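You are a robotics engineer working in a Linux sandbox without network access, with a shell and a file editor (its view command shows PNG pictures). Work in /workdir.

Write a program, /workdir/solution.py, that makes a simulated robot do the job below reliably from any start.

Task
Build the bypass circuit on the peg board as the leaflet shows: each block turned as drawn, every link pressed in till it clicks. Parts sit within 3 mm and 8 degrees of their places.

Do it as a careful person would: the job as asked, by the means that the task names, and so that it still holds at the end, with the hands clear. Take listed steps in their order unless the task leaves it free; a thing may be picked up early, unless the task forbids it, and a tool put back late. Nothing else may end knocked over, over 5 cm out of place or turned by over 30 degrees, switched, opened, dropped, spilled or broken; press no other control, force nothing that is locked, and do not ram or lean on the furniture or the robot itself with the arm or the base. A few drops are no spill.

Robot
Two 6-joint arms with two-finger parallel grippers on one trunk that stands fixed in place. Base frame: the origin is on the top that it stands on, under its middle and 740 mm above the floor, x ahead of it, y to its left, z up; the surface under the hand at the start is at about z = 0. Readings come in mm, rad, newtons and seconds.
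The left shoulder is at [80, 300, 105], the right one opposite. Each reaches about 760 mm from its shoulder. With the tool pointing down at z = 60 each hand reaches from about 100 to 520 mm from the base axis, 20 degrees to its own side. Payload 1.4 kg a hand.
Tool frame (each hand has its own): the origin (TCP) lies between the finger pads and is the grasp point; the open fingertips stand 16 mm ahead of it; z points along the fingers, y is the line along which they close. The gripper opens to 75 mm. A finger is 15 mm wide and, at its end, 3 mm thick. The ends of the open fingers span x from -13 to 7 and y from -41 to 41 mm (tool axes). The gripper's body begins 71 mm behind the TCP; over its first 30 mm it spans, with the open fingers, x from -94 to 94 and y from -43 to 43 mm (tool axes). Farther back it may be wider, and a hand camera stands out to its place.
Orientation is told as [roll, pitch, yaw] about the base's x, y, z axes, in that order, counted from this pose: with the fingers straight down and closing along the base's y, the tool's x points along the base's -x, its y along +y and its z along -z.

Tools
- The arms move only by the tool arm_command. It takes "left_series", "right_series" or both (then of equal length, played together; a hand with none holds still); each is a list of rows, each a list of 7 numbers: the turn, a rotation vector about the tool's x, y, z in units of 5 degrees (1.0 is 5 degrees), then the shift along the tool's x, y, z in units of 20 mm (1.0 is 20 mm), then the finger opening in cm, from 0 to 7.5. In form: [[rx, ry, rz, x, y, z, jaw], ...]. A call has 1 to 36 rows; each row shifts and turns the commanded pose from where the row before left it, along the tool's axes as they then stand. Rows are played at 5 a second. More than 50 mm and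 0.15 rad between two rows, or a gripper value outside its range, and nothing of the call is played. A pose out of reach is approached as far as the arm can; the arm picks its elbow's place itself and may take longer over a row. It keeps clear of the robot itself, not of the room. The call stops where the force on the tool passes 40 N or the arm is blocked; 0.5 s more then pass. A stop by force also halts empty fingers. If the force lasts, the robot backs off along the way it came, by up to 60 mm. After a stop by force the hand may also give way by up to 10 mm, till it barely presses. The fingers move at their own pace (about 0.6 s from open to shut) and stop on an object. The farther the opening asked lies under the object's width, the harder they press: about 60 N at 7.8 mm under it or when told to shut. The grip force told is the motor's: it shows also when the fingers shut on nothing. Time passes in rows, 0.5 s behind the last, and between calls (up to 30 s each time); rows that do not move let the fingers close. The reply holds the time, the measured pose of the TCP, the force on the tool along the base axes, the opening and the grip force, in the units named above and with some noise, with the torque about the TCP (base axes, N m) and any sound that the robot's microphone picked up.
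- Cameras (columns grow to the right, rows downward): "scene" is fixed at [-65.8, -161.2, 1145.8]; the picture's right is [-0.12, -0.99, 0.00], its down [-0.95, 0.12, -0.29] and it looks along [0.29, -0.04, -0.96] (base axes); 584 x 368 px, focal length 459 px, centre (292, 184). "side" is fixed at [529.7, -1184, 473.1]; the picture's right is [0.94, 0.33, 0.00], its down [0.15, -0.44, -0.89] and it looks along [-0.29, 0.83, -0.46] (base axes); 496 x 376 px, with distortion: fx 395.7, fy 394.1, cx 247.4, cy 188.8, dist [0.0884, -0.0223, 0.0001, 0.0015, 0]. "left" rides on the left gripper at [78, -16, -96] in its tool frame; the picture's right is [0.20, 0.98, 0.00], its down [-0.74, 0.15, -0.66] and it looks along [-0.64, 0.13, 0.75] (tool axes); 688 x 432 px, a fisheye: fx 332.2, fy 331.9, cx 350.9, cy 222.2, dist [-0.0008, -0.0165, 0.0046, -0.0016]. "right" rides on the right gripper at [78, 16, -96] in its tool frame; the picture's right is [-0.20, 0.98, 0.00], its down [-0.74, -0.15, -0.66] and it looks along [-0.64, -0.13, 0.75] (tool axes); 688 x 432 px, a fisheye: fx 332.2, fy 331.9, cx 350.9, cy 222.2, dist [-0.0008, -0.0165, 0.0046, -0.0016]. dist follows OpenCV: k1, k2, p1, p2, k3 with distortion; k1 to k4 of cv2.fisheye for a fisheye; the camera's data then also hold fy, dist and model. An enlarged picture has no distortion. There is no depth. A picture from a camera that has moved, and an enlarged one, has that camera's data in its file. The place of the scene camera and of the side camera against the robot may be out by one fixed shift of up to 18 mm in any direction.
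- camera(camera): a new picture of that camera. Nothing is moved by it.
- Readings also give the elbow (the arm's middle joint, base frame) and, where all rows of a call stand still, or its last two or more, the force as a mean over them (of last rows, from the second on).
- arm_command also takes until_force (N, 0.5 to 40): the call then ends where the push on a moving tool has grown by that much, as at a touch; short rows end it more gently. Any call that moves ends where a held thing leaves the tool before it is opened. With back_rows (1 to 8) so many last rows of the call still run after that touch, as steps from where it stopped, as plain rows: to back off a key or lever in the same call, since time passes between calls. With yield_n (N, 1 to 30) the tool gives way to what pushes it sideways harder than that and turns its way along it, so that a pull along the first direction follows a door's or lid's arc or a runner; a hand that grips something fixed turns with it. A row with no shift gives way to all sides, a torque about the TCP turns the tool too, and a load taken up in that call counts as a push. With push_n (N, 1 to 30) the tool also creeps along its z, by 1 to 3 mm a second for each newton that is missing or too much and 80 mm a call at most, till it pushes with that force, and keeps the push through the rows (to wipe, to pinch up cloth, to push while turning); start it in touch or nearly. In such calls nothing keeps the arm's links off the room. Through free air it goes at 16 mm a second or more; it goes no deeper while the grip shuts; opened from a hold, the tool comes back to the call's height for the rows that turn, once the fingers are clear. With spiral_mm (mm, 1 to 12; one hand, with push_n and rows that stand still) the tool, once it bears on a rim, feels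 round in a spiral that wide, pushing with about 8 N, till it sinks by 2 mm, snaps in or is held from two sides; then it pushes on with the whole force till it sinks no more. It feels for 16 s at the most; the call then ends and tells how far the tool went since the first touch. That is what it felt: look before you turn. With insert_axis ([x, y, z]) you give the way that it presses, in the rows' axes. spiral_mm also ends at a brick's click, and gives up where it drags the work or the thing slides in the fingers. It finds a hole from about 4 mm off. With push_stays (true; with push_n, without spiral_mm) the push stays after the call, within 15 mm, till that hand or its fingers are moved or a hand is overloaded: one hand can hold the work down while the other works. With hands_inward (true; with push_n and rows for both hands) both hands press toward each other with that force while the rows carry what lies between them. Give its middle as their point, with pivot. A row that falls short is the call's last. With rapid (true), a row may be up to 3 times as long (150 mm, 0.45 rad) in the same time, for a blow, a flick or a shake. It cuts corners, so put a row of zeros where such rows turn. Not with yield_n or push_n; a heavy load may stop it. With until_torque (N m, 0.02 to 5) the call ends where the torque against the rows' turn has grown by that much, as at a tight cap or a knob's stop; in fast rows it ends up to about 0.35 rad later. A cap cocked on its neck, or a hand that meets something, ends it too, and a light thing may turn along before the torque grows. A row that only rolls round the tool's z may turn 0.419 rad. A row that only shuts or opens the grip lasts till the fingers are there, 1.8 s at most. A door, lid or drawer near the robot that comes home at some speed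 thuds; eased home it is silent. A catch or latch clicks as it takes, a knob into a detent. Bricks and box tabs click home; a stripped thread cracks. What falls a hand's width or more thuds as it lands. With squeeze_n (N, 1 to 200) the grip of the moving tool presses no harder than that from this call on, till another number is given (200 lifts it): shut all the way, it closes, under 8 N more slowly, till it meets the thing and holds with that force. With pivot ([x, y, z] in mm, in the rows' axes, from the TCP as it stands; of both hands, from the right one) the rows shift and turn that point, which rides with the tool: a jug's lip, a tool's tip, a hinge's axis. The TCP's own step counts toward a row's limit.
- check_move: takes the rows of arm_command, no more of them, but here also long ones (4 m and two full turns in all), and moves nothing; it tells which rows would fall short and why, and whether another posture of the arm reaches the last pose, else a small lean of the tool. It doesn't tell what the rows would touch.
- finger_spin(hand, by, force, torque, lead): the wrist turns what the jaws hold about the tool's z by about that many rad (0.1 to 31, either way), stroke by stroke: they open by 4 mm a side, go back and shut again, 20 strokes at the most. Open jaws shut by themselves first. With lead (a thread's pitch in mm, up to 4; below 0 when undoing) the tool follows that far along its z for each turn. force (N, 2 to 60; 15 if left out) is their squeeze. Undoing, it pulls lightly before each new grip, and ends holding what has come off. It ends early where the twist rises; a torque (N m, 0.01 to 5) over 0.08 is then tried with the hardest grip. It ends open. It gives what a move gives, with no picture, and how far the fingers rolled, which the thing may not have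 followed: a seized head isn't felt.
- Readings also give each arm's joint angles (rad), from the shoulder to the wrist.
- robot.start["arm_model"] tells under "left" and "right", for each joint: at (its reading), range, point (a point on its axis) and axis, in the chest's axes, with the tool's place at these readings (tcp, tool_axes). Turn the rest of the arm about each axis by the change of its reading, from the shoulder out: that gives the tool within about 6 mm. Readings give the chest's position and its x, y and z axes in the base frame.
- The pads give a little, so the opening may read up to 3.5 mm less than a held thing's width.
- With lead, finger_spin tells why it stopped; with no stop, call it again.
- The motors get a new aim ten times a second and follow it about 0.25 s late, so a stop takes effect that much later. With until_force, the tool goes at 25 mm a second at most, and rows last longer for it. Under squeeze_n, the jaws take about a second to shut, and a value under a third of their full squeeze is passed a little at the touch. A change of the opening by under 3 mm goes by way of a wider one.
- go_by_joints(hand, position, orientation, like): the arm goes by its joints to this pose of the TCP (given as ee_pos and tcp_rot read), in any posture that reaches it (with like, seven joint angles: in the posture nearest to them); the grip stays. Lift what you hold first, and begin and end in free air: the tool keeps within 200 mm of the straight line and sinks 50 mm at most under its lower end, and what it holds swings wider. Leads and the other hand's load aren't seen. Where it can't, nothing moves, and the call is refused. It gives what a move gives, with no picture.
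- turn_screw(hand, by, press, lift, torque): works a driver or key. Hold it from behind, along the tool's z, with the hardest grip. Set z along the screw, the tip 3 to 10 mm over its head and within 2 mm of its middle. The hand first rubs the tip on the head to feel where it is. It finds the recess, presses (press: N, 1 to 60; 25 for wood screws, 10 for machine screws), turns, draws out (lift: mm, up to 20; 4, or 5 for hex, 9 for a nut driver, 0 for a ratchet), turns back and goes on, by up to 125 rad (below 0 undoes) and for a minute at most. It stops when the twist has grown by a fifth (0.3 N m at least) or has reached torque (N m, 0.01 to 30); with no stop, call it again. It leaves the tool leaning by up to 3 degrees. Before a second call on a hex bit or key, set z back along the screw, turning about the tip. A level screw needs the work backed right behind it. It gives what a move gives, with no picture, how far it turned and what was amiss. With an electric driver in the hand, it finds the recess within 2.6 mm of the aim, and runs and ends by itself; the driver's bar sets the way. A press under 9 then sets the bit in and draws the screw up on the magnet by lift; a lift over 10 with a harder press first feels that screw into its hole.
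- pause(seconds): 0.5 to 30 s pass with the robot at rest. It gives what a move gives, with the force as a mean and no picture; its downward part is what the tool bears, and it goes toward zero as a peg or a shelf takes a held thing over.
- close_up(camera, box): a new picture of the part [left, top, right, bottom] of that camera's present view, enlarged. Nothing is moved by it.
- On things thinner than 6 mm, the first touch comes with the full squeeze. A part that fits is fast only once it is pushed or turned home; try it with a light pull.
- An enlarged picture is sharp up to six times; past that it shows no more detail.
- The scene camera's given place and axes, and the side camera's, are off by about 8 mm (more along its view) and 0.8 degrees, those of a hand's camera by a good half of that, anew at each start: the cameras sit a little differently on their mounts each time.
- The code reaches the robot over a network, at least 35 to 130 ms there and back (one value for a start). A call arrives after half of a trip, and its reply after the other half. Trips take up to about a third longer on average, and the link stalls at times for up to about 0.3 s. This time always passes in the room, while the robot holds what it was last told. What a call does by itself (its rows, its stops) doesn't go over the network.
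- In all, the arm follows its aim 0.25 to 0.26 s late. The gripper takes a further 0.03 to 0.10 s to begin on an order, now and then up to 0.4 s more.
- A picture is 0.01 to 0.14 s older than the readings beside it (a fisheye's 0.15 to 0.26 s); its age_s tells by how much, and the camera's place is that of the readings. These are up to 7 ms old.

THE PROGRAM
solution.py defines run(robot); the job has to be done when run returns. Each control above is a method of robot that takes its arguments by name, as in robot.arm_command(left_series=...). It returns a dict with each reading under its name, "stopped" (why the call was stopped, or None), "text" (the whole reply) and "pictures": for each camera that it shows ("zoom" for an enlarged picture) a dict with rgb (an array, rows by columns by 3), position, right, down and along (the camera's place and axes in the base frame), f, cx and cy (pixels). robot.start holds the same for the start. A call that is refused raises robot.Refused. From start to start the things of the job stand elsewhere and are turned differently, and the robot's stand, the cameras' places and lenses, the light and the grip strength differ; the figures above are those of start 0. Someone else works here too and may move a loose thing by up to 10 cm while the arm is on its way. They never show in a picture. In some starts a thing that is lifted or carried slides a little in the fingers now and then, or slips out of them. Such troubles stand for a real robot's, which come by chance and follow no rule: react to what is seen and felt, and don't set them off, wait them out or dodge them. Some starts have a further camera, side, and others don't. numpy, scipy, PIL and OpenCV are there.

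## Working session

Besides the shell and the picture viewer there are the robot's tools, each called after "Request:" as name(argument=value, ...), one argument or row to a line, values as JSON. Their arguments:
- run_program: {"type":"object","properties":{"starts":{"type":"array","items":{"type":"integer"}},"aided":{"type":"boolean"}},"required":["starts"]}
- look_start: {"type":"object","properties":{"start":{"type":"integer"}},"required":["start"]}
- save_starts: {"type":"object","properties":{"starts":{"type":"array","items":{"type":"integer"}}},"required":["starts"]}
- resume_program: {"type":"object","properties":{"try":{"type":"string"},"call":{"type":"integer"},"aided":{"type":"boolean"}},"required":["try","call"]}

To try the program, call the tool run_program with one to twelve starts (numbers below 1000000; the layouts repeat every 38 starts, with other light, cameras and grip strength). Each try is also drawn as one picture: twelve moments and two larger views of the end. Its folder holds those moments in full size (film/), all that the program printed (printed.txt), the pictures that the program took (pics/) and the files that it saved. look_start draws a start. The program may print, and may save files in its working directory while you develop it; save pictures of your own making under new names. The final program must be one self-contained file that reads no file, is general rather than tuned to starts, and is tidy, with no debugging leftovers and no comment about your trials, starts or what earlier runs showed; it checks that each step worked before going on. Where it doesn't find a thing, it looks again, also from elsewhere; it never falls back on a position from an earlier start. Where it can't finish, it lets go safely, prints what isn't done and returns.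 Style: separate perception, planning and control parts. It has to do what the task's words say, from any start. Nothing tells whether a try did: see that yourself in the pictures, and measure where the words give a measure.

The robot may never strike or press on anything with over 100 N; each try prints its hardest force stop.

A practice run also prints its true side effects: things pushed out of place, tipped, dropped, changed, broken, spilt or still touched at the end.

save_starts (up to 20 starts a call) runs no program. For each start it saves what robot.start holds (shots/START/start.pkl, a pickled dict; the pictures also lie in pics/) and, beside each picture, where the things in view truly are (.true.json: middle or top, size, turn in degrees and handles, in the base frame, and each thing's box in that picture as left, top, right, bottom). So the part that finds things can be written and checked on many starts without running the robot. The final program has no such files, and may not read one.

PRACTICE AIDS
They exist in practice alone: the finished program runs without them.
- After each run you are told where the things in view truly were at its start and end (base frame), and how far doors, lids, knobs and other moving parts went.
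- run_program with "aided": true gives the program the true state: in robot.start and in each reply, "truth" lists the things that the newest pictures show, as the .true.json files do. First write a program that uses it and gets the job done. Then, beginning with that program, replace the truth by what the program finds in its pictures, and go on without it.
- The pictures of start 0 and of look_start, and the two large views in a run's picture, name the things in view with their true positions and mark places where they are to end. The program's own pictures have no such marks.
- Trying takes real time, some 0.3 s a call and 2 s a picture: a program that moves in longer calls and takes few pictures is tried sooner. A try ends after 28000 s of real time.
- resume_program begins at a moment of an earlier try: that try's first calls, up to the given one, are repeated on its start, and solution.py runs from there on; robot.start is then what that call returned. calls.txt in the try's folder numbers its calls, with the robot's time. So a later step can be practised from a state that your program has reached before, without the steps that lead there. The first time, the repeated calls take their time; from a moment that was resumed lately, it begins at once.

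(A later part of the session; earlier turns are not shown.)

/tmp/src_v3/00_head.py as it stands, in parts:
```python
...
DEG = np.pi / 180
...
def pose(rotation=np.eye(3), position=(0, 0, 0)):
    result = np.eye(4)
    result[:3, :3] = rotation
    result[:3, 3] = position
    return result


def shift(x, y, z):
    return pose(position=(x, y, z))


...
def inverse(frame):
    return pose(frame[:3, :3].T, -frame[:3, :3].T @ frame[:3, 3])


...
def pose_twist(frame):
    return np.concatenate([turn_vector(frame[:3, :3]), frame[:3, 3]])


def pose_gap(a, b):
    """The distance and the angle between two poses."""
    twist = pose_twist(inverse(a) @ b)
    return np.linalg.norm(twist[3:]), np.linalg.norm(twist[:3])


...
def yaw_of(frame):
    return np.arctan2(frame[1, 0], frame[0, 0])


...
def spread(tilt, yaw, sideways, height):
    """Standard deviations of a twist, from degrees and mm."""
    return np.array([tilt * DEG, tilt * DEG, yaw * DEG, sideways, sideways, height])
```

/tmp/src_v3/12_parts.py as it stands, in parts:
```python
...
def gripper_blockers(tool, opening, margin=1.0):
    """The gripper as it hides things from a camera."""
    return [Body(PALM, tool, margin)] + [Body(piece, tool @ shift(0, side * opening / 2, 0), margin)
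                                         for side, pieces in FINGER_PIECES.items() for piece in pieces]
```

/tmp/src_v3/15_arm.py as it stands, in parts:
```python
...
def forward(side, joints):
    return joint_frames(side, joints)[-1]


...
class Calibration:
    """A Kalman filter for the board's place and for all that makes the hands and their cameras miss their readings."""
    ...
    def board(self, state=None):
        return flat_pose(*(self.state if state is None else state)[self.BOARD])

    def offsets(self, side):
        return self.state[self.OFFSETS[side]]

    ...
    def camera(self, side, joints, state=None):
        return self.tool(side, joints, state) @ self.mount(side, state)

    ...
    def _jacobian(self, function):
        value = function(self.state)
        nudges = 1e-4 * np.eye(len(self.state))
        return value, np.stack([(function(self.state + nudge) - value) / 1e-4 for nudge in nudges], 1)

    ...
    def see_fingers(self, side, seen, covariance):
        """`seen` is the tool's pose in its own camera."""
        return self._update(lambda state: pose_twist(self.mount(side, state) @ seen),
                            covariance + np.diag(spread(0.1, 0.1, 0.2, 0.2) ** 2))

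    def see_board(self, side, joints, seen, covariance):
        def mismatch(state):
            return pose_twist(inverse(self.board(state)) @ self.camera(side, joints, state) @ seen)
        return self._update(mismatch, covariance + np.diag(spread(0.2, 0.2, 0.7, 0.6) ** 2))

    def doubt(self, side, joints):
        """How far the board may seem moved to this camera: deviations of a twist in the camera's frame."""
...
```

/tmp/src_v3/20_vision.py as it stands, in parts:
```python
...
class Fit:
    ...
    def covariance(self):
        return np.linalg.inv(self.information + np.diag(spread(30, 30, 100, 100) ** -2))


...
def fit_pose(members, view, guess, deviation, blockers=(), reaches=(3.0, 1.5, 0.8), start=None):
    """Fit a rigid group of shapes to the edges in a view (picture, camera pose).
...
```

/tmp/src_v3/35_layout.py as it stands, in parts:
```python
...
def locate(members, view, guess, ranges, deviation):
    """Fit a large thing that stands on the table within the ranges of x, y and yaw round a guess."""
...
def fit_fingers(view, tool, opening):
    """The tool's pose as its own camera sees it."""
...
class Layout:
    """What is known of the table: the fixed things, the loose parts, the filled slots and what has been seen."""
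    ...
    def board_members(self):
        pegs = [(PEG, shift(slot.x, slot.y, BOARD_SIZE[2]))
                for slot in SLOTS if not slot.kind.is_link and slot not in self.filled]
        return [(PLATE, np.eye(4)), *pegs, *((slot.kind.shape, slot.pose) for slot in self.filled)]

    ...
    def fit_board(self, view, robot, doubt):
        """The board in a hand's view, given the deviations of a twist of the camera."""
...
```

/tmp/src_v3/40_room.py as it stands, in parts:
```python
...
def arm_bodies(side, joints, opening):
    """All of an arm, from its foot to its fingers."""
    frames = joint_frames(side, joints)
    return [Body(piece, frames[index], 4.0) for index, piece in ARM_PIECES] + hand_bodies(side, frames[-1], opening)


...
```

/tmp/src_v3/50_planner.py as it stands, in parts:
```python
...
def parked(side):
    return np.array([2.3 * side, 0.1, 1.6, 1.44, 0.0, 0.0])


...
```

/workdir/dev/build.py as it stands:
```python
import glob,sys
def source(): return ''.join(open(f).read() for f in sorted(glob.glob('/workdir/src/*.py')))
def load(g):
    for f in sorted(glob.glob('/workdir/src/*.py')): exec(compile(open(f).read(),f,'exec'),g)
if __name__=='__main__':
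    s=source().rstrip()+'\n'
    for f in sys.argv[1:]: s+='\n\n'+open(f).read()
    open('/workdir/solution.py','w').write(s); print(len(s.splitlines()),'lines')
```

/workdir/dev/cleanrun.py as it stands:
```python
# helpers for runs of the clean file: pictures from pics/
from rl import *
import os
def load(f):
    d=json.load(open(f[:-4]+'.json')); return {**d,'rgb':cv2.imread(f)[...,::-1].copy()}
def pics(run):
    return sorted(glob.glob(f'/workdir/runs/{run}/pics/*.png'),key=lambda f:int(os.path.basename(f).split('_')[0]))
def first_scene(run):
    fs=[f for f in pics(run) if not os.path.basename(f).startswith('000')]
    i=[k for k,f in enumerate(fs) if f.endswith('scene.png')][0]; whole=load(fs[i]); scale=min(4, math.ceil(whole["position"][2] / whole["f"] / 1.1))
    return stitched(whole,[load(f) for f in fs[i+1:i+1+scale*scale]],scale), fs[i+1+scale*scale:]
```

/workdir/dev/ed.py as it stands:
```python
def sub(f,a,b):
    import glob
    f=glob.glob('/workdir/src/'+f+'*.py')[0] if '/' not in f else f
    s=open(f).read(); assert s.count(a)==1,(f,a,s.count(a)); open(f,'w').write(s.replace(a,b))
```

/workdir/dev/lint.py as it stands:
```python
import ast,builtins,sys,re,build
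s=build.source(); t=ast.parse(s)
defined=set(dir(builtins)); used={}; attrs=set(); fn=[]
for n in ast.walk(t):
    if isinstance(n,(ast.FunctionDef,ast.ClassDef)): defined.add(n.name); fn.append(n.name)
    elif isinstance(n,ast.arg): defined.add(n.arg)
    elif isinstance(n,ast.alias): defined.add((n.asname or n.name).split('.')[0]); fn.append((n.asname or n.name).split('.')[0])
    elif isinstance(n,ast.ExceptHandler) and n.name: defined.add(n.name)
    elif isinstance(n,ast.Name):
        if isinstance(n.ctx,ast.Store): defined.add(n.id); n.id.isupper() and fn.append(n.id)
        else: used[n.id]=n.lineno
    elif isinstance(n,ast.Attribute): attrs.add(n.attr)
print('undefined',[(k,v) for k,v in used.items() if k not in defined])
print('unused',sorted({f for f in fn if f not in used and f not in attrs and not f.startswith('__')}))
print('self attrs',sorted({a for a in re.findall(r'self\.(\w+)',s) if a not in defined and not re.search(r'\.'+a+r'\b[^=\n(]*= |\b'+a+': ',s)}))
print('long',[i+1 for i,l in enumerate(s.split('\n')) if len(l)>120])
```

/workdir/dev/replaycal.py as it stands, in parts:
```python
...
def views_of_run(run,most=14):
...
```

```bash
cd /workdir; sed -n 1,86p src/15_arm.py; grep -n "reading(\|offsets(\|\.offsets" solution.py
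```

```text
# ======================================================================
# The arms' kinematics and calibration
# ======================================================================

SIDES = {"left": 1, "right": -1}
DOWN = np.diag([-1.0, 1.0, -1.0])
SHOULDER_OFFSET, UPPER_ARM, FOREARM, WRIST_LINK = 20.0, 264.0, (245.0, 60.0), 74.0
LIMBS, ELBOW_KINK = np.array([UPPER_ARM, math.hypot(*FOREARM)]), math.atan2(FOREARM[1], FOREARM[0])
TCP_FROM_WRIST = np.array([-44.0, 0.0, -166.3])
HAND_MIDDLE = np.array([-39.0, 0.0, -86.0])
BACKLASH = np.array([0.11, 0.06, 0.02, 0.04, 0.10, 0.08]) * DEG


def arm_base(side):
    return np.array([60.0, 300.0 * side, 105.0])


def joint_limits(side):
    """Of the turn, shoulder, elbow, wrist pitch, wrist swing and roll."""
    turn_range = (-3.0, 2.55) if side > 0 else (-2.55, 3.0)
    return np.array([turn_range, (-1.53, 2.05), (0.5, 3.05), (-1.535, 1.535), (-1.535, 1.535), (-2.055, 2.055)]).T


def joint_frames(side, joints):
    """The frames behind each joint and, last, the tool's."""
    steps = [pose(rot_z(joints[0]), arm_base(side)),
             pose(rot_y(joints[1]), (SHOULDER_OFFSET, 0, 0)),
             pose(rot_y(joints[2] - np.pi / 2), (0, 0, UPPER_ARM)),
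             pose(rot_y(joints[3] - np.pi / 2), (FOREARM[0], 0, FOREARM[1])),
             pose(rot_x(joints[4]), (0, 0, -WRIST_LINK)),
             pose(rot_z(joints[5])),
             pose(DOWN, TCP_FROM_WRIST)]
    return list(itertools.accumulate(steps, np.matmul))


def forward(side, joints):
    return joint_frames(side, joints)[-1]


def to_cylinder(joints):
    """The turn, the wrist's reach and height from the shoulder, and the hand's pitch, swing and roll."""
    slopes = np.array([joints[1], joints[1] + joints[2] - ELBOW_KINK])
    return np.array([joints[0], LIMBS @ np.sin(slopes), LIMBS @ np.cos(slopes), joints[1:4].sum() - np.pi, *joints[4:]])


def from_cylinder(heading, ahead, up, pitch, swing, roll):
    """The joint angles for these coordinates, or None if the wrist is too far."""
    cosine = (ahead ** 2 + up ** 2 - LIMBS @ LIMBS) / (2 * LIMBS.prod())
    if abs(cosine) > 1:
        return None
    bend = math.acos(cosine)
    shoulder = math.atan2(ahead, up) - math.atan2(LIMBS[1] * math.sin(bend), LIMBS[0] + LIMBS[1] * cosine)
    elbow = bend + ELBOW_KINK
    return np.array([heading, shoulder, elbow, wrap(pitch + np.pi - shoulder - elbow), swing, roll])


def solve_joints(side, tool):
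    """The joint angles for a pose of the tool, or None if it is too far."""
    hand = tool[:3, :3] @ DOWN
    wrist = tool[:3, 3] - hand @ TCP_FROM_WRIST - arm_base(side)
    heading = math.atan2(wrist[1], wrist[0])
    local = rot_z(-heading) @ hand
    pitch = math.atan2(local[0, 2], local[2, 2])
    return from_cylinder(heading, math.hypot(*wrist[:2]) - SHOULDER_OFFSET + WRIST_LINK * math.sin(pitch),
                         wrist[2] + WRIST_LINK * math.cos(pitch), pitch,
                         math.atan2(-local[1, 2], math.hypot(*local[1, :2])), math.atan2(*local[1, :2]))


def nominal_mount(side):
    """The hand camera's pose in the tool's frame, as designed."""
    along = unit(np.array([-0.643, 0.133 * side, 0.754]))
    right = unit(np.cross([0, 0, -1], along))
    return pose(np.stack([right, np.cross(along, right), along], 1), (78.2, -16.2 * side, -96.4))


MOUNTS = {side: nominal_mount(side) for side in SIDES.values()}


def sag_levers(side, joints):
    """The lever of the hand's weight about the shoulder, the elbow, the wrist's pitch and its swing."""
    frames = joint_frames(side, joints)
    middle = apply(frames[-1], HAND_MIDDLE)
    axes = [(frames[index][:3, 3], frames[index][:3, axis]) for index, axis in ((1, 1), (2, 1), (3, 1), (4, 0))]
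    return np.array([(middle[0] - point[0]) * axis[1] - (middle[1] - point[1]) * axis[0] for point, axis in axes])


580:    def offsets(self, side):
597:    def reading(self, side, joints):
599:        near = joints - self.offsets(side)
676:    def edge_offsets(self, pixels, normals, signs, reach, keep=4):
783:        offsets, strengths = picture.edge_offsets(pixels, normals, signs, int(np.ceil(window.max())))
1463:        low, high = joint_limits(self.side) + self.offsets
1468:        if np.any(joints - self.offsets < low + spare) or np.any(joints - self.offsets > high - spare):
1475:        frames = joint_frames(self.side, joints - self.offsets)
1778:        self.postures = {side: Posture(side, layout.calibration.offsets(side)) for side in joints}
1978:        return self.link_joints + self.rig.calibration.offsets(self.side) if joints is None else joints
1987:        return Posture(self.side, self.rig.calibration.offsets(self.side), np.clip(self.jaw, self.opening, 75), load)
2019:            poses = [self.rig.calibration.reading(self.side, self.joints)]
2021:                poses += poses_between(poses[-1], self.rig.calibration.reading(self.side, joints), 48.0, 0.145)
```

```bash
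cd /workdir/dev; export OMP_NUM_THREADS=1; cat > models.py <<'EOF'
from replaycal2 import *
import scipy.linalg as sl
SH={1:slice(34,37),-1:slice(37,40)}
class Cal(Calibration):
    def __init__(s,shift_sd=(1e-3,)*3,common=0,off=(1,1,1.5,2,2,2),gap=0):
        super().__init__(); s.state=np.r_[s.state,np.zeros(6)]; s.covariance=sl.block_diag(s.covariance,np.diag(np.square([*shift_sd]*2)))
        for k in (1,-1): s.covariance[s.OFFSETS[k],s.OFFSETS[k]]=np.diag(np.square(np.array(off)*DEG))
        i=[10,22]; s.covariance[np.ix_(i,i)]+=(common*DEG)**2
        v=np.zeros(40); v[35],v[38]=1,-1; s.covariance+=gap**2*np.outer(v,v)
    def tool(s,side,joints,state=None):
        state=s.state if state is None else state; return shift(*state[SH[side]])@super().tool(side,joints,state)
R={f[-7:-4]:pickle.load(open(f,'rb')) for f in sorted(glob.glob('/tmp/rawcal_*.pkl'))}
def run_filter(C,x0,raw,pin=False):
    C.state[:3]=x0
    if pin: C.state[:3]=360,round((x0[1]-50)/100)*100+50,0; C.covariance[0,0]=C.covariance[1,1]=.25; C.covariance[2,2]=(.05*DEG)**2
    chis=[]; nll=[0]
    def upd(m,N):
        v,J=C._jacobian(m); S=J@C.covariance@J.T+N; W=np.linalg.inv(S); chis.append(v@W@v); nll[0]+=(v@W@v+np.linalg.slogdet(S)[1])/2
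        K=C.covariance@J.T@W; C.state=C.state-K@v; C.covariance=C.covariance-K@J@C.covariance
    C._update=upd
    for what,side,j,s,cov,n in raw: C.see_fingers(side,s,cov) if what=='f' else C.see_board(side,j,s,cov)
    return nll[0],max(chis)
if __name__=='__main__':
    base=None
    for name,kw in dict(now={},common=dict(common=2),common_gap=dict(common=2,gap=3),shifts=dict(shift_sd=(7,7,3)),both=dict(common=2,shift_sd=(3,3,2)),wide=dict(common=2,off=(.7,.7,1,2.5,2,2.5))).items():
        r=np.array([run_filter(Cal(**kw),*R[n]) for n in R]); base=r[:,0] if base is None else base
        print(name,'nll gain %.1f median %.1f'%((base-r[:,0]).sum(),np.median(base-r[:,0])),'worst chi',np.sort(r[:,1])[-5:],flush=True)
    rows=[]
    for n in R:
        C=Cal(shift_sd=(12,12,6)); run_filter(C,*R[n],pin=True)
        for k in (1,-1): rows.append([k,*C.offsets(k)/DEG,*C.state[SH[k]]])
    rows=np.array(rows); print('sd',rows.std(0))
    for k in (1,-1):
        A=rows[rows[:,0]==k]; X=np.c_[A[:,1:7],np.ones(len(A))]; co=np.linalg.lstsq(X,A[:,7:],rcond=None)[0]; print(k,co.T,'res',(A[:,7:]-X@co).std(0))
EOF
time python3 models.py
```

```text
now nll gain 0.0 median 0.0 worst chi [12.8 15.3 16.1 20.4 61. ]
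common nll gain 20.7 median -0.5 worst chi [11.3 12.  12.7 16.1 41.2]
common_gap nll gain 17.7 median -0.6 worst chi [11.3 12.  12.7 16.1 40.1]
shifts nll gain 26.2 median -0.9 worst chi [11.1 12.  12.7 16.1 22.7]
both nll gain 25.3 median -0.6 worst chi [11.2 12.  12.7 16.1 35.7]
wide nll gain 46.9 median 1.0 worst chi [11.1 12.  12.7 16.1 40. ]
sd [ 1.   0.4  0.4  0.5  2.2  1.3  2.  13.6 10.1  1.7]
1 [[ 2.  16.9 10.2  2.7  0.1  1.   5.8]
 [ 4.3 16.5  3.8 -0.9 -0.6  1.6  3.1]
 [-0.6  2.9  3.2 -0.4 -0.3  0.1 -0.2]] res [8.3 8.4 1.5]
-1 [[-3.1 12.3  8.8  1.8 -1.1 -0.1  1.4]
 [-9.9  9.1  3.7 -1.8 -4.   0.2  0.3]
 [ 0.7  0.1  1.2  0.1 -0.  -0.2 -0.5]] res [8.8 8.9 0.9]
real	0m13.115s
user	0m13.041s
sys	0m0.052s
```

```bash
cd /workdir/dev; export OMP_NUM_THREADS=1; cat > models2.py <<'EOF'
from models import *
for n in R:
    C=Cal(shift_sd=(15,15,6),off=(.3,.7,1,2.5,2,2.5)); nll,chi=run_filter(C,*R[n],pin=True)
    print(n,'%.0f'%chi,C.state[:2],'scene',R[n][0][:2]-C.state[:2],'L',C.offsets(1)/DEG,C.state[SH[1]],'R',C.offsets(-1)/DEG,C.state[SH[-1]])
base=np.array([run_filter(Cal(),*R[n])[0] for n in R])
for kw in [dict(common=c,shift_sd=(s,s,1),off=o) for o in ((.5,.6,.8,2.5,1.8,2.5),) for c,s in ((2,.01),(2,4),(0,7),(0,10),(2,7))]+[dict(common=2.5,off=(.7,.7,1,3,2,2.5))]:
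    r=np.array([run_filter(Cal(**kw),*R[n]) for n in R]); print(kw,'gain %.1f median %.1f'%((base-r[:,0]).sum(),np.median(base-r[:,0])),np.sort(r[:,1])[-4:],flush=True)
EOF
time python3 models2.py
```

```text
380 8 [ 360. -350.] scene [-4.7 -4.4] L [ 0.2 -0.1  0.1  0.5 -1.7  0.6] [ 4.3  2.5 -3.2] R [ 0.2  0.3 -0.3 -0.3 -1.   1.2] [-1.5  3.  -1.4]
381 12 [360. 250.] scene [ 7.5 -1.2] L [ 0.2 -0.   0.2  3.7 -0.9 -2.4] [18.5  1.3  0.8] R [ 0.  -0.2 -0.4  3.  -2.2  1.2] [ 8.7  6.4 -2. ]
382 16 [ 360. -250.] scene [21.7  8.4] L [ 0.3 -0.  -0.1 -3.9 -1.9 -1.1] [-10.5   3.1  -1. ] R [ 0.1  0.4 -0.1 -2.3 -0.3  0.5] [-6.2  0.9 -0.6]
384 11 [ 360. -350.] scene [  6.9 -28.9] L [-0.5  0.2 -0.2 -3.5  0.5 -2.1] [-11.3  -0.7   0.5] R [ 0.1 -0.3  0.5 -1.1 -0.3  1.8] [ 0.   0.4 -0.8]
385 8 [360. -50.] scene [-2.6 12. ] L [-0.3 -0.   0.   4.1  1.9 -4.2] [16.8 -4.8 -3.6] R [-0.   0.6  0.2  3.2  0.3  0.8] [17.1  0.3 -0.4]
386 13 [ 360. -250.] scene [ 3.  20.9] L [ 0.1  0.2 -0.2  0.   0.  -1. ] [ 2.5 -0.1 -0.4] R [ 0.2  0.3  0.1 -0.8 -0.2  0.9] [ 0.7  0.4 -0.2]
387 24 [359.9  49.9] scene [-60.2 -30.8] L [ 0.2  0.4 -0.   0.3 -0.4  2.1] [52.9 52.1 -0.6] R [-0.   0.5 -0.  -1.8 -0.1 -2.3] [43.7 48.   0.2]
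389 10 [ 360. -250.] scene [2.3 7.4] L [ 0.4 -0.7  0.4  3.4 -1.8 -0.1] [20.8  2.8 -4. ] R [ 0.4  0.2 -0.1  3.8 -1.4  0.5] [17.   2.1  1. ]
390 5 [360.  50.] scene [20.1  8.2] L [ 0.1 -0.1  0.3  2.1  0.2  0.1] [11.2  0.6  0.3] R [ 0.   0.1 -0.6 -4.2 -0.7  0.4] [-18.9  -0.3   0.8]
391 4 [ 360. -250.] scene [11.5 -2.2] L [ 0.  -0.2  0.1 -0.8  1.2 -3.6] [-1.9 -6.5 -0.6] R [ 0.2  0.4 -0.8 -2.6 -0.7 -1.2] [-11.5  -0.7  -1.9]
393 5 [ 360. -250.] scene [-27.4  -6.7] L [ 0.2 -0.2 -0.1 -1.2 -1.2  4.9] [-1.6  5.1  0.5] R [ 0.1  0.2 -0.6 -1.1  0.9  2.3] [-4.5 -1.  -0.7]
394 6 [ 360. -250.] scene [-31.6  11.3] L [ 0.1 -0.2 -0.3  0.5  0.8 -2.1] [-0.  -4.1 -3. ] R [-0.2  0.2 -0.2 -1.7  2.1 -0.3] [-6.5 -3.7 -1.3]
775 11 [360.  50.] scene [-14.5   4.2] L [ 0.1 -0.5 -0.1 -0.1 -1.1  1.1] [ 1.2  2.7 -1.3] R [ 0.2  0.7 -0.2  1.1 -1.2 -3.3] [ 3.1 -1.   0.3]
776 7 [ 360. -250.] scene [ 27.3 -30.7] L [ 0.1 -0.5 -0.1 -1.5  0.2  0.1] [-5.5 -1.9 -1.4] R [ 0.   0.2 -0.4 -0.9  0.1  1.1] [-3.5  0.5  0.8]
778 6 [ 360. -250.] scene [  8.4 -16. ] L [-0.1 -0.2 -0.  -1.1  2.5  0.5] [-5.  -5.6 -1.2] R [-0.2  0.3 -0.  -0.8  3.4 -3.2] [ 0.4 -9.4 -1.6]
779 8 [360. -50.] scene [-13.3  -7.6] L [-0.1  0.1 -0.4 -2.3  0.6 -1.9] [-10.1   0.7  -0.2] R [-0.1  0.1  0.1 -0.1 -0.6 -4.1] [0.2 0.4 0.5]
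780 5 [ 360. -150.] scene [-2.5 -1.5] L [ 0.1  0.2 -0.5  4.2 -1.3 -0.9] [16.9  3.3 -3.2] R [-0.1  0.1  0.4  0.9  0.4  3.2] [ 7.6  1.7 -2.4]
781 5 [360.  50.] scene [ 8.1 -5.6] L [ 0.1  0.1 -0.6 -1.4  0.4 -2.4] [-7.1 -0.9  0.9] R [-0.1  0.3  0.4  2.3  1.2 -0.8] [13.2 -3.9  0.2]
782 6 [360.  50.] scene [-18.4   0.9] L [-0.1 -0.2  0.1 -3.1  2.2  2.2] [-12.9  -2.9   1.1] R [ 0.   0.7  0.2  3.4  0.6 -3. ] [15.8 -4.3 -0.6]
783 6 [ 360. -250.] scene [-13.7   7.2] L [ 0.2  0.2  0.4  3.2 -1.3 -1.7] [17.5  2.  -0.2] R [ 0.   0.  -0.4 -2.3  0.7  0. ] [-8.6 -1.3 -0.4]
784 9 [360. 250.] scene [3.1 0. ] L [ 0.3  0.  -0.1 -0.3 -0.1  1.1] [1.2 0.3 0.3] R [ 0.2  0.3 -0.1 -0.9 -2.8 -0.5] [-4.8  4.3  0. ]
785 11 [ 360. -250.] scene [-26.1   4.6] L [ 0.3  0.   0.3  2.7  0.5 -0.1] [13.8 -2.7 -4. ] R [ 0.2  0.6 -0.3 -0.9 -1.8  1.2] [-2.5  3.7 -1.6]
786 6 [360. 250.] scene [ 0.1 16.7] L [ 0.1  0.4 -0.5  2.1 -1.1 -1.1] [10.   1.3  0.9] R [-0.2 -0.  -0.2  0.3  0.4  4.8] [ 3.8  2.9 -2. ]
787 18 [360. 150.] scene [-28.1 -21.1] L [ 0.3 -0.1  1.   5.3 -2.1 -0.1] [29.   3.1  1.8] R [-0.3 -0.5 -0.5 -3.3  1.5 -1.7] [-13.9  -3.   -1.1]
{'common': 2, 'shift_sd': (0.01, 0.01, 1), 'off': (0.5, 0.6, 0.8, 2.5, 1.8, 2.5)} gain 58.0 median 1.5 [12.  12.7 16.1 42.7]
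{'common': 2, 'shift_sd': (4, 4, 1), 'off': (0.5, 0.6, 0.8, 2.5, 1.8, 2.5)} gain 70.0 median 1.1 [12.  12.7 16.1 31.4]
{'common': 0, 'shift_sd': (7, 7, 1), 'off': (0.5, 0.6, 0.8, 2.5, 1.8, 2.5)} gain 69.7 median 1.1 [12.2 12.7 16.1 20.7]
{'common': 0, 'shift_sd': (10, 10, 1), 'off': (0.5, 0.6, 0.8, 2.5, 1.8, 2.5)} gain 67.4 median 0.6 [12.  12.7 16.1 18.8]
{'common': 2, 'shift_sd': (7, 7, 1), 'off': (0.5, 0.6, 0.8, 2.5, 1.8, 2.5)} gain 66.3 median 0.6 [12.  12.7 16.1 21.9]
{'common': 2.5, 'off': (0.7, 0.7, 1, 3, 2, 2.5)} gain 41.9 median 0.8 [12.  12.7 16.1 37.2]
real	0m15.363s
user	0m15.322s
sys	0m0.024s
```

```bash
cd /workdir/dev; export OMP_NUM_THREADS=1; cat > models3.py <<'EOF'
from models import *
def make(off,common,k3,gap=0,k4=0,dz=0):
    C=Cal(common=common,off=off,gap=gap,shift_sd=(1e-3,1e-3,dz+1e-3)); M=np.eye(40)
    for a in (10,22): M[a,13],M[a,25]=k3,-k3
    M[35,14],M[35,26]=-k4/DEG/2,k4/DEG/2; M[38]=M[38]-M[35]+np.eye(40)[35]
    C.covariance=M@C.covariance@M.T; return C
def run_iekf(C,x0,raw,its):
    C.state[:3]=x0; chis=[]; nll=[0]
    def upd(m,N):
        before=C.state
        for _ in range(its):
            v,J=C._jacobian(m); v=v+J@(before-C.state); S=J@C.covariance@J.T+N; W=np.linalg.inv(S); K=C.covariance@J.T@W; C.state=before-K@v
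        chis.append(v@W@v); nll[0]+=(v@W@v+np.linalg.slogdet(S)[1])/2; C.covariance=C.covariance-K@J@C.covariance
    C._update=upd
    for what,side,j,s,cov,n in raw: C.see_fingers(side,s,cov) if what=='f' else C.see_board(side,j,s,cov)
    return nll[0],max(chis),*np.array([c for c,o in zip(chis,raw) if o[0]=='b']+[0])[:8]
if __name__=='__main__':
  base=np.array([run_filter(Cal(),*R[n])[0] for n in R]); o=(.4,.6,.8,2.8,1.8,2.5)
  for its,kw in [(2,dict(off=(1,1,1.5,2,2,2),common=2,k3=0)),(1,dict(off=o,common=.5,k3=.41)),(2,dict(off=o,common=.5,k3=.41)),(3,dict(off=o,common=.5,k3=.41)),(2,dict(off=o,common=.5,k3=.41,gap=2.5)),(2,dict(off=o,common=.5,k3=.41,gap=1.5,k4=2.3)),(2,dict(off=o,common=2,k3=0))]:
    r=np.array([run_iekf(make(**kw),*R[n],its) for n in R]); print(its,kw,'gain %.1f median %.1f'%((base-r[:,0]).sum(),np.median(base-r[:,0])),np.sort(r[:,1])[-4:],'787',r[-1,2:],flush=True)
EOF
time python3 models3.py
```

```text
2 {'off': (1, 1, 1.5, 2, 2, 2), 'common': 2, 'k3': 0} gain 57.8 median 0.0 [12.  12.7 16.1 20.3] 787 [ 6.   1.3  8.   1.1 20.3  6.7  5.5  4.7]
1 {'off': (0.4, 0.6, 0.8, 2.8, 1.8, 2.5), 'common': 0.5, 'k3': 0.41} gain 73.1 median 2.2 [12.5 12.7 16.1 51.4] 787 [ 5.3  2.3  7.8  1.5 38.2 51.4 13.3  8.4]
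2 {'off': (0.4, 0.6, 0.8, 2.8, 1.8, 2.5), 'common': 0.5, 'k3': 0.41} gain 122.9 median 2.9 [12.6 12.7 16.1 23.3] 787 [ 5.2  1.4  7.7  1.  23.3  7.5  6.1  3.8]
3 {'off': (0.4, 0.6, 0.8, 2.8, 1.8, 2.5), 'common': 0.5, 'k3': 0.41} gain 122.5 median 2.9 [12.6 12.7 16.1 23.3] 787 [ 5.2  1.4  7.7  1.  23.3  7.5  6.   3.7]
2 {'off': (0.4, 0.6, 0.8, 2.8, 1.8, 2.5), 'common': 0.5, 'k3': 0.41, 'gap': 2.5} gain 130.6 median 2.9 [12.  12.7 13.2 16.1] 787 [ 5.2  1.4  7.7  1.  13.2  7.6  2.4  3.9]
2 {'off': (0.4, 0.6, 0.8, 2.8, 1.8, 2.5), 'common': 0.5, 'k3': 0.41, 'gap': 1.5, 'k4': 2.3} gain 140.1 median 3.3 [11.1 12.  12.7 16.1] 787 [5.1 1.3 7.7 1.  9.2 8.  3.3 4.3]
2 {'off': (0.4, 0.6, 0.8, 2.8, 1.8, 2.5), 'common': 2, 'k3': 0} gain 92.4 median 2.0 [12.3 12.7 16.1 28.7] 787 [ 5.3  1.1  7.7  1.  28.7  7.5  6.5  4. ]
real	0m31.179s
user	0m30.983s
sys	0m0.044s
```

```bash
cd /workdir; grep -n "def seat" -B48 -A42 src/68_handler.py; grep -n "state\[\|STAND\b" solution.py
```

```text
63-        target = planned = self.layout.board @ in_board @ arm.grasp.pose @ amendment
64-        for _ in range(3):
65-            arm.approach(target, DOWNWARD, (26, 19))
66-            picture = arm.picture()
67-            self.see_load(arm, picture)
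68-            board = self.see_board(arm, picture)
69-            former = target
70-            target = (self.layout.board if board is None else board) @ in_board @ arm.grasp.pose @ amendment
71-            if pose_gap(planned, target)[1] > 10 * DEG:
72-                raise Trouble(f"the {arm.part.kind.name} swung in the {arm.name} hand")
73-            distance, angle = pose_gap(former, target)
74-            if distance < 4 and angle < 4 * DEG:
75-                break
76-            arm.line(lifted(target, 32), 6.0)
77-        return target
78-
79-    @staticmethod
80-    def line_up(arm, target):
81-        """Creep down till the held part is just above its peg or its holes, and again if it isn't true to them."""
82-        for run_up in ((), (23.0, 19.0), (23.0, 19.0)):
83-            if run_up:
84-                arm.line(lifted(target, 29), 6.0)
85-            for aim in (*run_up, 16.0, 13.5, 11.8, 10.5, 9.5):
86-                touched = arm.advance(target, DOWNWARD, aim)
87-                height, miss = arm.load_error(target)
88-                if touched or height < (12.5 if miss < 0.7 else 9.5):
89-                    break
90-            if miss < (1.2 if arm.part.kind.is_link else 1.7):
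91-                return
92-
93-    def press(self, arm, target):
94-        """Press the held part down step by step, but not once it slides aside or stands firm.
95-
96-        Gives None when it is home, which a link tells by a click, or else the height at which it got stuck.
97-        """
98-        clicks, is_link = self.rig.clicks, arm.part.kind.is_link
99-        arm.line(lifted(target, 3.0), 1.4, force=TOUCH)
100-        for steps in itertools.count():
101-            reading, miss = arm.load_error(target)
102-            height = reading + WRIST_GIVE * max(0.0, arm.push)
103-            if self.rig.clicks > clicks or (not is_link and reading < 1.0):
104-                return None
105-            has_entered = height < ENTERED
106-            most_miss, most_push, most_steps = (3.0, 26.0, 7) if has_entered else (1.8 if is_link else 3.0, 14.5, 4)
107-            if miss > most_miss or arm.push > most_push or steps >= most_steps:
108-                return None if has_entered and not is_link else height
109-            arm.line(lifted(arm.tool, -3.0) if has_entered else lifted(target, reading - 3.0), 1.6, force=28.0)
110-
111:    def seat(self, arm, slot, in_board):
112-        """Put the held part into its slot, a link at last also a little to either end; tells whether it went in."""
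113-        amendment = np.eye(4)
114-        for lengthwise in np.array([0.0, 0.0, 2.0, -2.0]) * slot.kind.is_link:
115-            target = self.sight(arm, in_board @ shift(lengthwise, 0, 0), amendment)
116-            self.line_up(arm, target)
117-            height = self.press(arm, target)
118-            if height is None:
119-                self.layout.filled.append(slot)
120-                arm.release(6.5)
121-            elif slot.kind.is_link:
122-                amendment = amendment @ depth_amendment(arm.tool, arm.camera, height - PIN_LENGTH)
123-            arm.line(lifted(target, HOVER), 7.0)
124-            if height is None or height < ENTERED:
125-                return height is None
126-        return False
127-
128-    def steady(self):
129-        """After a trouble, see what the hands hold and back them off; gives the parts that fell, where they were."""
130-        fallen = []
131-        for arm in sorted(self.arms.values(), key=lambda arm: arm.part is not None):
132-            arm.set_jaw(arm.jaw)
133-            if arm.part and arm.opening < 2:
134-                fallen.append(replace(arm.part, pose=arm.load[0].pose))
135-                arm.part = None
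136-            if arm.part:
137-                arm.grasp = replace(arm.grasp, width=arm.opening)
138-            elif arm.jaw == 0:
139-                arm.release(6.0)
140-            if arm.posture.clearance(self.room(arm), arm.joints, 5.0) < 5:
141-                with contextlib.suppress(Trouble):
142-                    arm.line(backed(arm.tool, 28), 7.0)
143-        return fallen
144-
145-
442:LEAFLET_STAND = Solid([(x, y, z) for x, _, z in (np.zeros(3), LEAFLET_TOP, (LEAFLET_TOP[0] + 30, 0, 0))
567:    BOARD, STAND, SAG = slice(0, 3), slice(3, 6), slice(6, 10)
572:        self.state[self.SAG] = np.array([0.1, 0.15, 0.6, 0.7]) * DEG      # for each 100 mm of lever
581:        return self.state[self.OFFSETS[side]]
589:        roll, pitch, height = state[self.STAND]
590:        joints = joints + state[self.OFFSETS[side]]
591:        joints[1:5] += state[self.SAG] * sag_levers(side, joints) / 100
1290:        leaflet = [] if self.leaflet is None else [Body(LEAFLET_STAND, self.leaflet, 6.0)]
2235:                    self.calibration.state[:3] = *fit.pose[:2, 3], yaw_of(fit.pose)
```

```bash
cd /workdir/dev; export OMP_NUM_THREADS=1; python3 - <<'EOF'
from ed import sub
sub('15','''    BOARD, STAND, SAG = slice(0, 3), slice(3, 6), slice(6, 10)
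    OFFSETS, MOUNT = {1: slice(10, 16), -1: slice(22, 28)}, {1: slice(16, 22), -1: slice(28, 34)}

    def __init__(self):
        self.state = np.zeros(34)
        self.state[self.SAG] = np.array([0.1, 0.15, 0.6, 0.7]) * DEG      # for each 100 mm of lever
        arm = [*np.array([1.0, 1.0, 1.5, 2.0, 2.0, 2.0]) * DEG, *spread(0.35, 0.35, 3.5, 3.5)]
        self.covariance = np.diag(np.square([30, 30, 3 * DEG, 0.8 * DEG, 0.8 * DEG, 3.0,
                                             *np.array([0.06, 0.15, 0.3, 0.4]) * DEG, *arm, *arm]))
''','''    BOARD, STAND, SAG = slice(0, 3), slice(3, 7), slice(7, 11)
    OFFSETS, MOUNT = {1: slice(11, 17), -1: slice(23, 29)}, {1: slice(17, 23), -1: slice(29, 35)}

    def __init__(self):
        self.state = np.zeros(35)
        self.state[self.SAG] = np.array([0.1, 0.15, 0.6, 0.7]) * DEG      # for each 100 mm of lever
        arm = [*np.array([0.6, 0.7, 1.0, 2.8, 2.0, 2.5]) * DEG, *spread(0.35, 0.35, 3.5, 3.5)]
        causes = np.diag([30, 30, 3 * DEG, 0.8 * DEG, 0.8 * DEG, 3.0, 2.5,
                          *np.array([0.06, 0.15, 0.3, 0.4]) * DEG, *arm, *arm])
        # A wrist's error in pitch is read as if its arm stood ahead or back, which turns the line between the arms.
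        turns = np.array([self.OFFSETS[side].start for side in (1, -1)])
        causes[turns] += 0.41 * (causes[turns[0] + 3] - causes[turns[1] + 3])
        self.covariance = causes @ causes.T
        self.refusals = collections.Counter()     # views of the board in a row that were beyond belief, by side
''')
sub('15','''        roll, pitch, height = state[self.STAND]
''','''        roll, pitch, height, outward = state[self.STAND]
''')
sub('15','''(0, 0, height)) @ forward(side, joints)''','''(0, side * outward, height)) @ forward(side, joints)''')
sub('15','''    def _jacobian(self, function):
        value = function(self.state)
        nudges = 1e-4 * np.eye(len(self.state))
        return value, np.stack([(function(self.state + nudge) - value) / 1e-4 for nudge in nudges], 1)

    def _update(self, mismatch, noise):
        """Drive mismatch(state) toward zero, unless it is far beyond belief."""
        value, jacobian = self._jacobian(mismatch)
        weight = np.linalg.inv(jacobian @ self.covariance @ jacobian.T + noise)
        if value @ weight @ value > 50:
            return False
        gain = self.covariance @ jacobian.T @ weight
        self.state = self.state - gain @ value
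        self.covariance = self.covariance - gain @ jacobian @ self.covariance
        return True
''','''    @staticmethod
    def _jacobian(function, state):
        value = function(state)
        return value, np.stack([(function(state + nudge) - value) / 1e-4 for nudge in 1e-4 * np.eye(len(state))], 1)

    def _update(self, mismatch, noise):
        """Drive mismatch(state) toward zero, unless it is far beyond belief; a second pass is linear about the first."""
        state = self.state
        for _ in range(2):
            value, jacobian = self._jacobian(mismatch, state)
            surprise = value + jacobian @ (self.state - state)
            weight = np.linalg.inv(jacobian @ self.covariance @ jacobian.T + noise)
            gain = self.covariance @ jacobian.T @ weight
            state = self.state - gain @ surprise
        if surprise @ weight @ surprise > 50:
            return False
        self.state, self.covariance = state, self.covariance - gain @ jacobian @ self.covariance
        return True
''')
sub('15','''    def see_board(self, side, joints, seen, covariance):
        def mismatch(state):
            return pose_twist(inverse(self.board(state)) @ self.camera(side, joints, state) @ seen)
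        return self._update(mismatch, covariance + np.diag(spread(0.2, 0.2, 0.7, 0.6) ** 2))
''','''    def see_board(self, side, joints, seen, covariance):
        """`seen` is the board's pose in the camera. Where view after view is beyond belief, the belief gives way."""
        def mismatch(state):
            return pose_twist(inverse(self.board(state)) @ self.camera(side, joints, state) @ seen)

        is_believed = self._update(mismatch, covariance + np.diag(spread(0.2, 0.2, 0.7, 0.6) ** 2))
        self.refusals[side] = 0 if is_believed else self.refusals[side] + 1
        if self.refusals[side] >= 2:
            self.covariance *= 2
        return is_believed
''')
sub('15','''            lambda state: pose_twist(inverse(self.camera(side, joints, state)) @ self.board(state) @ camera))
''','''            lambda state: pose_twist(inverse(self.camera(side, joints, state)) @ self.board(state) @ camera), self.state)
''')
sub('35','''        return fit_pose(members, view, guess, spread(0.7, 0.7, 2, 2), screens, (3, 2, 1, 0.8))
''','''        fit = fit_pose(members, view, guess, spread(0.7, 0.7, 2, 2), screens, (3, 2, 1, 0.8))
        if fit.support > 0.6:
            return fit
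        wider = fit_pose(members, view, fit.pose, spread(2, 2, 5, 5), screens, (5, 3, 2, 1, 0.8))
        return wider if wider.support > fit.support + 0.1 else fit
''')
EOF
python3 build.py; python3 lint.py; cat > replaycal4.py <<'EOF'
from replaycal import *
np.set_printoptions(precision=1,suppress=True,linewidth=220)
for run in sys.argv[1:]:
    t0=time.time(); p,V=views_of_run(run,13); C=Calibration(); L=Layout(C); out=[]; n={1:0,-1:0}
    f=locate(L.board_members(),(p,p.told),shift(320,0,0),(120,440,6),spread(.8,2,10,10)); C.state[:3]=*f.pose[:2,3],yaw_of(f.pose)
    for k,(side,j,q) in enumerate(V):
        if j is None or (n[side]>=4 and '787' not in run): continue
        cam,tool=C.camera(side,j),C.tool(side,j); ff=fit_fingers((q,cam),tool,75.)
        ff.support>.7 and C.see_fingers(side,inverse(cam)@ff.pose,ff.covariance)
        if k<2: continue
        cam,tool=C.camera(side,j),C.tool(side,j); sc=gripper_blockers(tool,75.)+arm_bodies(side,j,75.)[:2]+arm_bodies(-side,parked(-side),75)
        B=L.board; fit=L.fit_board((q,cam),sc,C.doubt(side,j)); ok=fit.support>=.55 and fit.count>=60 and C.see_board(side,j,inverse(cam)@fit.pose,fit.covariance); n[side]+=ok
        out.append('%s%.2f/%.0f%s'%('LR'[side<0],fit.support,pose_gap(B,fit.pose)[0],'' if ok else '!'))
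    print(run[-3:],*out,C.state[:2],'%.1f %.1f'%(C.state[2]/DEG,C.state[6]),C.offsets(1)/DEG,C.offsets(-1)/DEG,'%.0fs'%(time.time()-t0),flush=True)
EOF
time python3 replaycal4.py 042_start787 $(cd ../runs; ls -d 032_* 042_start78[0235] 031_start2[0-7])
```

```text
2676 lines
undefined []
unused ['run']
self attrs []
long [613, 646]
787 R0.68/40 R0.67/6 R0.74/3 R0.76/1 R0.72/1 L0.68/15 L0.72/3 L0.74/1 L0.70/1 L0.63/1 L0.66/1 L0.73/1 L0.74/1 [343.  172.4] 4.0 2.6 [ 4.9 -0.2  0.2  6.4 -1.9 -0.7] [ 3.5 -0.6 -0.4 -3.3  1.7 -1.7] 5s
t20 L0.71/37 L0.67/5 L0.74/1 L0.62/3 R0.65/8 R0.69/3 R0.69/1 R0.76/1 [ 350.7 -148.5] 1.1 2.0 [ 1.  -0.2  1.1  2.6 -1.1 -0.7] [1.  0.2 0.8 0.  0.3 3. ] 4s
t21 R0.70/18 R0.71/4 R0.82/2 R0.78/1 L0.72/4 L0.72/1 L0.79/1 L0.75/1 [358.8  44.1] -1.7 0.9 [-1.6 -0.4 -0.1 -1.4  0.4 -2.6] [-2.   0.4  0.2  2.4  1.3 -0.6] 4s
t22 R0.68/38 R0.72/5 R0.83/3 R0.76/1 L0.71/6 L0.71/1 L0.78/1 L0.72/1 [361.2  40.3] -2.6 0.9 [-2.8 -0.5 -0.  -2.8  2.5  2.3] [-2.5  0.6  0.3  3.2  0.5 -2.9] 5s
t23 L0.74/24 L0.71/6 L0.77/1 L0.79/2 R0.72/9 R0.71/3 R0.67/1 R0.79/0 [ 365.7 -238.1] 2.2 1.8 [ 2.6  0.4  0.1  3.6 -1.1 -1.7] [ 2.3 -0.  -0.1 -2.4  0.7 -0. ] 5s
t24 R0.74/17 R0.73/5 R0.70/2 R0.77/2 L0.67/7 L0.74/2 L0.70/1 L0.76/1 [357.1 251.2] 0.3 -1.2 [ 0.5 -0.  -0.1  0.2 -0.   1.1] [ 0.9  0.2  0.2 -1.1 -2.6 -0.7] 3s
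t25 L0.71/41 L0.70/5 L0.76/1 L0.74/1 R0.72/6 R0.70/3 R0.65/1 R0.75/1 [ 359.3 -241.6] 1.5 -2.0 [ 1.7  0.2  0.1  3.   0.7 -0.2] [ 2.3  0.3 -0.  -1.  -1.7  0.7] 4s
t26 R0.79/22 R0.72/10 R0.73/1 R0.75/1 L0.55/10 L0.63/19 L0.61/2 L0.70/1 [349.7 251.9] 0.9 -1.5 [ 1.2  0.3 -0.1  1.9 -1.2 -0.8] [ 0.3  0.3 -0.2  0.1  0.6  4.7] 5s
t27 R0.54/32! R0.70/52 R0.76/3 R0.74/1 R0.81/2 L0.62/16 L0.67/2 L0.64/2 L0.75/1 [342.  171.4] 4.2 3.4 [ 4.9  0.   0.5  6.1 -2.1 -0.4] [ 3.4 -0.3 -0.4 -3.6  1.9 -1.5] 4s
t30 L0.76/15 L0.67/3 L0.80/2 L0.71/2 R0.67/11 R0.74/2 R0.73/1 R0.83/0 [ 361.6 -150.9] -0.6 1.7 [-0.7 -0.3  0.1 -2.1  0.7  0.3] [-1.   0.4  0.1 -0.9  2.5 -0.5] 4s
t31 L0.77/19 L0.72/3 L0.77/4 L0.73/1 R0.73/4 R0.71/2 R0.79/1 R0.67/1 [ 362.1 -352.7] -0.2 -0.4 [ 0.4  0.   0.2 -1.5 -1.7  1.2] [-0.   0.   0.3 -1.4 -0.2  2.7] 3s
t32 R0.83/28 R0.71/4 R0.74/4 R0.75/1 L0.64/11 L0.74/3 L0.68/0 L0.77/0 [366.7 248.6] -0.0 0.6 [ 0.6  0.2 -0.4 -1.7 -1.5  1.6] [ 0.4  0.2 -0.4 -2.  -1.5 -2.5] 3s
t33 L0.26/68! L0.28/81! L0.34/77! L0.24/84! L0.31/79! L0.25/64! L0.28/45! L0.31/59! R0.00/0! R0.00/0! R0.00/0! R0.00/0! R0.34/77! [348.3 433.2] 6.0 0.0 [0. 0. 0. 0. 0. 0.] [0. 0. 0. 0. 0. 0.] 7s
t34 R0.76/16 R0.72/7 R0.71/1 R0.77/1 L0.64/13 L0.71/1 L0.75/1 L0.63/1 [347.8 255.4] 1.2 0.9 [ 0.9 -0.1  0.1  2.6  0.1 -1.8] [ 0.   0.2 -0.   0.6  1.9  0.8] 4s
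t35 L0.69/27 L0.72/3 L0.76/2 L0.76/1 R0.70/9 R0.77/1 R0.81/2 R0.68/1 [355.7 -54.6] -0.8 1.0 [-0.8 -0.2  0.2 -0.4  0.7  1.7] [-1.2  0.3  0.   1.5  0.7 -2.9] 4s
t36 R0.75/26 R0.73/2 R0.81/2 R0.77/1 L0.69/6 L0.72/2 L0.75/1 L0.75/1 [357.8 145. ] -0.7 -0.4 [-0.4  0.2 -0.3 -0.1 -0.7 -0.3] [-0.8  0.5 -0.3  1.7 -0.9 -0.6] 4s
t37 L0.78/34 L0.77/8 L0.52/9! L0.73/4 R0.64/12 R0.64/3 R0.62/2 R0.68/2 [ 347.5 -354.7] -1.0 0.7 [-1.   0.3 -0.  -1.4 -1.  -1.5] [-1.3  0.8  0.   2.1 -0.2 -3.6] 4s
780 L0.72/18 L0.67/4 L0.77/4 L0.75/1 R0.65/5 R0.70/2 R0.67/1 R0.78/1 [ 350.5 -148. ] 0.9 1.0 [ 1.   0.2 -0.2  3.9 -1.2 -0.9] [0.8 0.2 0.3 0.9 0.4 3.2] 4s
782 R0.71/26 R0.74/5 R0.75/2 R0.82/3 L0.70/5 L0.72/3 L0.76/1 L0.73/1 [360.9  40.1] -2.7 0.9 [-2.8 -0.4  0.  -2.8  2.4  2.2] [-2.7  0.7  0.4  3.2  0.6 -3. ] 5s
783 L0.73/29 L0.74/6 L0.81/1 L0.81/2 R0.60/8 R0.59/2 R0.58/0 R0.71/1 [ 366.6 -237.9] 2.3 1.5 [ 2.7  0.2  0.3  3.2 -1.2 -1.9] [ 2.3 -0.1 -0.3 -2.4  0.7  0. ] 4s
785 L0.74/27 L0.69/4 L0.75/3 L0.80/1 R0.70/5 R0.72/4 R0.68/1 R0.76/1 [ 361.4 -243.3] 1.1 -2.2 [ 1.8  0.4  0.2  2.3  0.6 -0.5] [ 1.7  0.4 -0.1 -1.3 -1.7  0.8] 4s
real	1m28.007s
user	1m33.339s
sys	0m3.029s
```

```bash
cd /workdir/dev; export OMP_NUM_THREADS=1; cat > replaycal5.py <<'EOF'
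from replaycal import *
np.set_printoptions(precision=1,suppress=True,linewidth=220)
for run in sys.argv[1:]:
    p,V=views_of_run(run,11); C=Calibration(); L=Layout(C); out=[]; n={1:0,-1:0}
    for rg in ((120,440,6),(180,520,60)):
        f=locate(L.board_members(),(p,p.told),shift(320,0,0),rg,spread(.8,2,10,10))
        if f.support>.5: break
    C.state[:3]=*f.pose[:2,3],yaw_of(f.pose)
    for k,(side,j,q) in enumerate(V):
        if j is None or n[side]>=4: continue
        cam,tool=C.camera(side,j),C.tool(side,j); ff=fit_fingers((q,cam),tool,75.)
        ff.support>.7 and C.see_fingers(side,inverse(cam)@ff.pose,ff.covariance)
        if k<2: continue
        cam,tool=C.camera(side,j),C.tool(side,j); sc=gripper_blockers(tool,75.)+arm_bodies(side,j,75.)[:2]+arm_bodies(-side,parked(-side),75)
        fit=L.fit_board((q,cam),sc,C.doubt(side,j)); ok=fit.support>=.55 and fit.count>=60 and C.see_board(side,j,inverse(cam)@fit.pose,fit.covariance); n[side]+=ok
        out.append((side,j,q,sc,fit,inverse(cam)@fit.pose,ok))
    txt=[]
    for side,j,q,sc,fit,seen,ok in out:
        cam=C.camera(side,j); tool=C.tool(side,j); sc=gripper_blockers(tool,75.)+arm_bodies(side,j,75.)[:2]+arm_bodies(-side,parked(-side),75)
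        g=fit_pose(L.board_members(),(q,cam),L.board,spread(2,2,5,5),sc,(5,3,2,1,.8)); d,a=pose_gap(g.pose,cam@seen)
        txt.append('%s%.2f/%.2f%s'%('LR'[side<0],fit.support,fit.firmness,'' if ok else '!')+(' [FALSE %.0fmm %.1fdeg true %.2f/%.2f]'%(d,a/DEG,g.support,g.firmness) if d>1.5 or a>.5*DEG else ''))
    print(run[-3:],*txt,flush=True)
EOF
time python3 replaycal5.py 031_start26 031_start27 032_start37 032_start33 031_start20 031_start28 031_start29 042_start783 042_start775 041_start393 041_start381 041_start390
```

```text
t26 R0.79/0.72 R0.72/0.71 R0.73/0.71 R0.75/0.70 L0.55/0.52 L0.63/0.57 L0.61/0.52 L0.70/0.67
t27 R0.54/0.43! [FALSE 60mm 0.1deg true 0.76/0.69] R0.70/0.64 R0.76/0.70 R0.74/0.72 R0.81/0.76 L0.62/0.60 L0.67/0.58 L0.64/0.61 L0.75/0.71
t37 L0.78/0.72 L0.77/0.70 L0.52/0.42! [FALSE 9mm 0.7deg true 0.73/0.66] L0.73/0.62 R0.64/0.62 R0.64/0.61 R0.62/0.61 R0.68/0.65
t33 L0.00/0.00! [FALSE 34mm 1.5deg true 0.00/0.00] L0.00/0.00! [FALSE 34mm 1.5deg true 0.00/0.00] L0.00/0.00! [FALSE 34mm 1.5deg true 0.00/0.00] L0.00/0.00! [FALSE 34mm 1.5deg true 0.00/0.00] L0.00/0.00! [FALSE 33mm 1.5deg true 0.00/0.00] L0.00/0.00! [FALSE 33mm 1.5deg true 0.00/0.00] L0.00/0.00! [FALSE 33mm 1.5deg true 0.00/0.00] L0.00/0.00! [FALSE 33mm 1.5deg true 0.00/0.00] R0.69/0.66 R0.77/0.75 R0.85/0.80
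t20 L0.71/0.54 L0.67/0.59 L0.74/0.66 L0.62/0.49 [FALSE 5mm 0.7deg true 0.78/0.73] R0.65/0.59 R0.69/0.68 R0.69/0.66 R0.76/0.73
t28 R0.73/0.65 R0.73/0.69 R0.81/0.75 R0.72/0.66 L0.63/0.62 L0.68/0.61 L0.66/0.64 L0.71/0.62
t29 L0.70/0.61 L0.67/0.66 L0.74/0.70 L0.75/0.68 R0.65/0.61 R0.66/0.61 R0.62/0.60 R0.76/0.71
783 L0.73/0.64 L0.74/0.72 L0.81/0.76 L0.81/0.75 R0.60/0.59 R0.59/0.58 R0.58/0.57 R0.71/0.69
775 R0.60/0.57 R0.63/0.62 R0.68/0.60 R0.67/0.63 L0.60/0.57 L0.63/0.54 L0.69/0.66 L0.66/0.63
393 L0.80/0.74 L0.80/0.76 L0.83/0.78 L0.79/0.74 R0.63/0.58 R0.62/0.60 R0.60/0.58 R0.68/0.62
381 R0.78/0.72 R0.70/0.70 R0.70/0.67 R0.72/0.68 L0.60/0.59 L0.68/0.62 L0.69/0.66 L0.62/0.58
390 R0.64/0.62 R0.70/0.68 R0.79/0.73 R0.78/0.73 L0.60/0.56 L0.71/0.68 L0.77/0.72 L0.70/0.66
real	1m1.576s
user	1m4.810s
sys	0m2.111s
```

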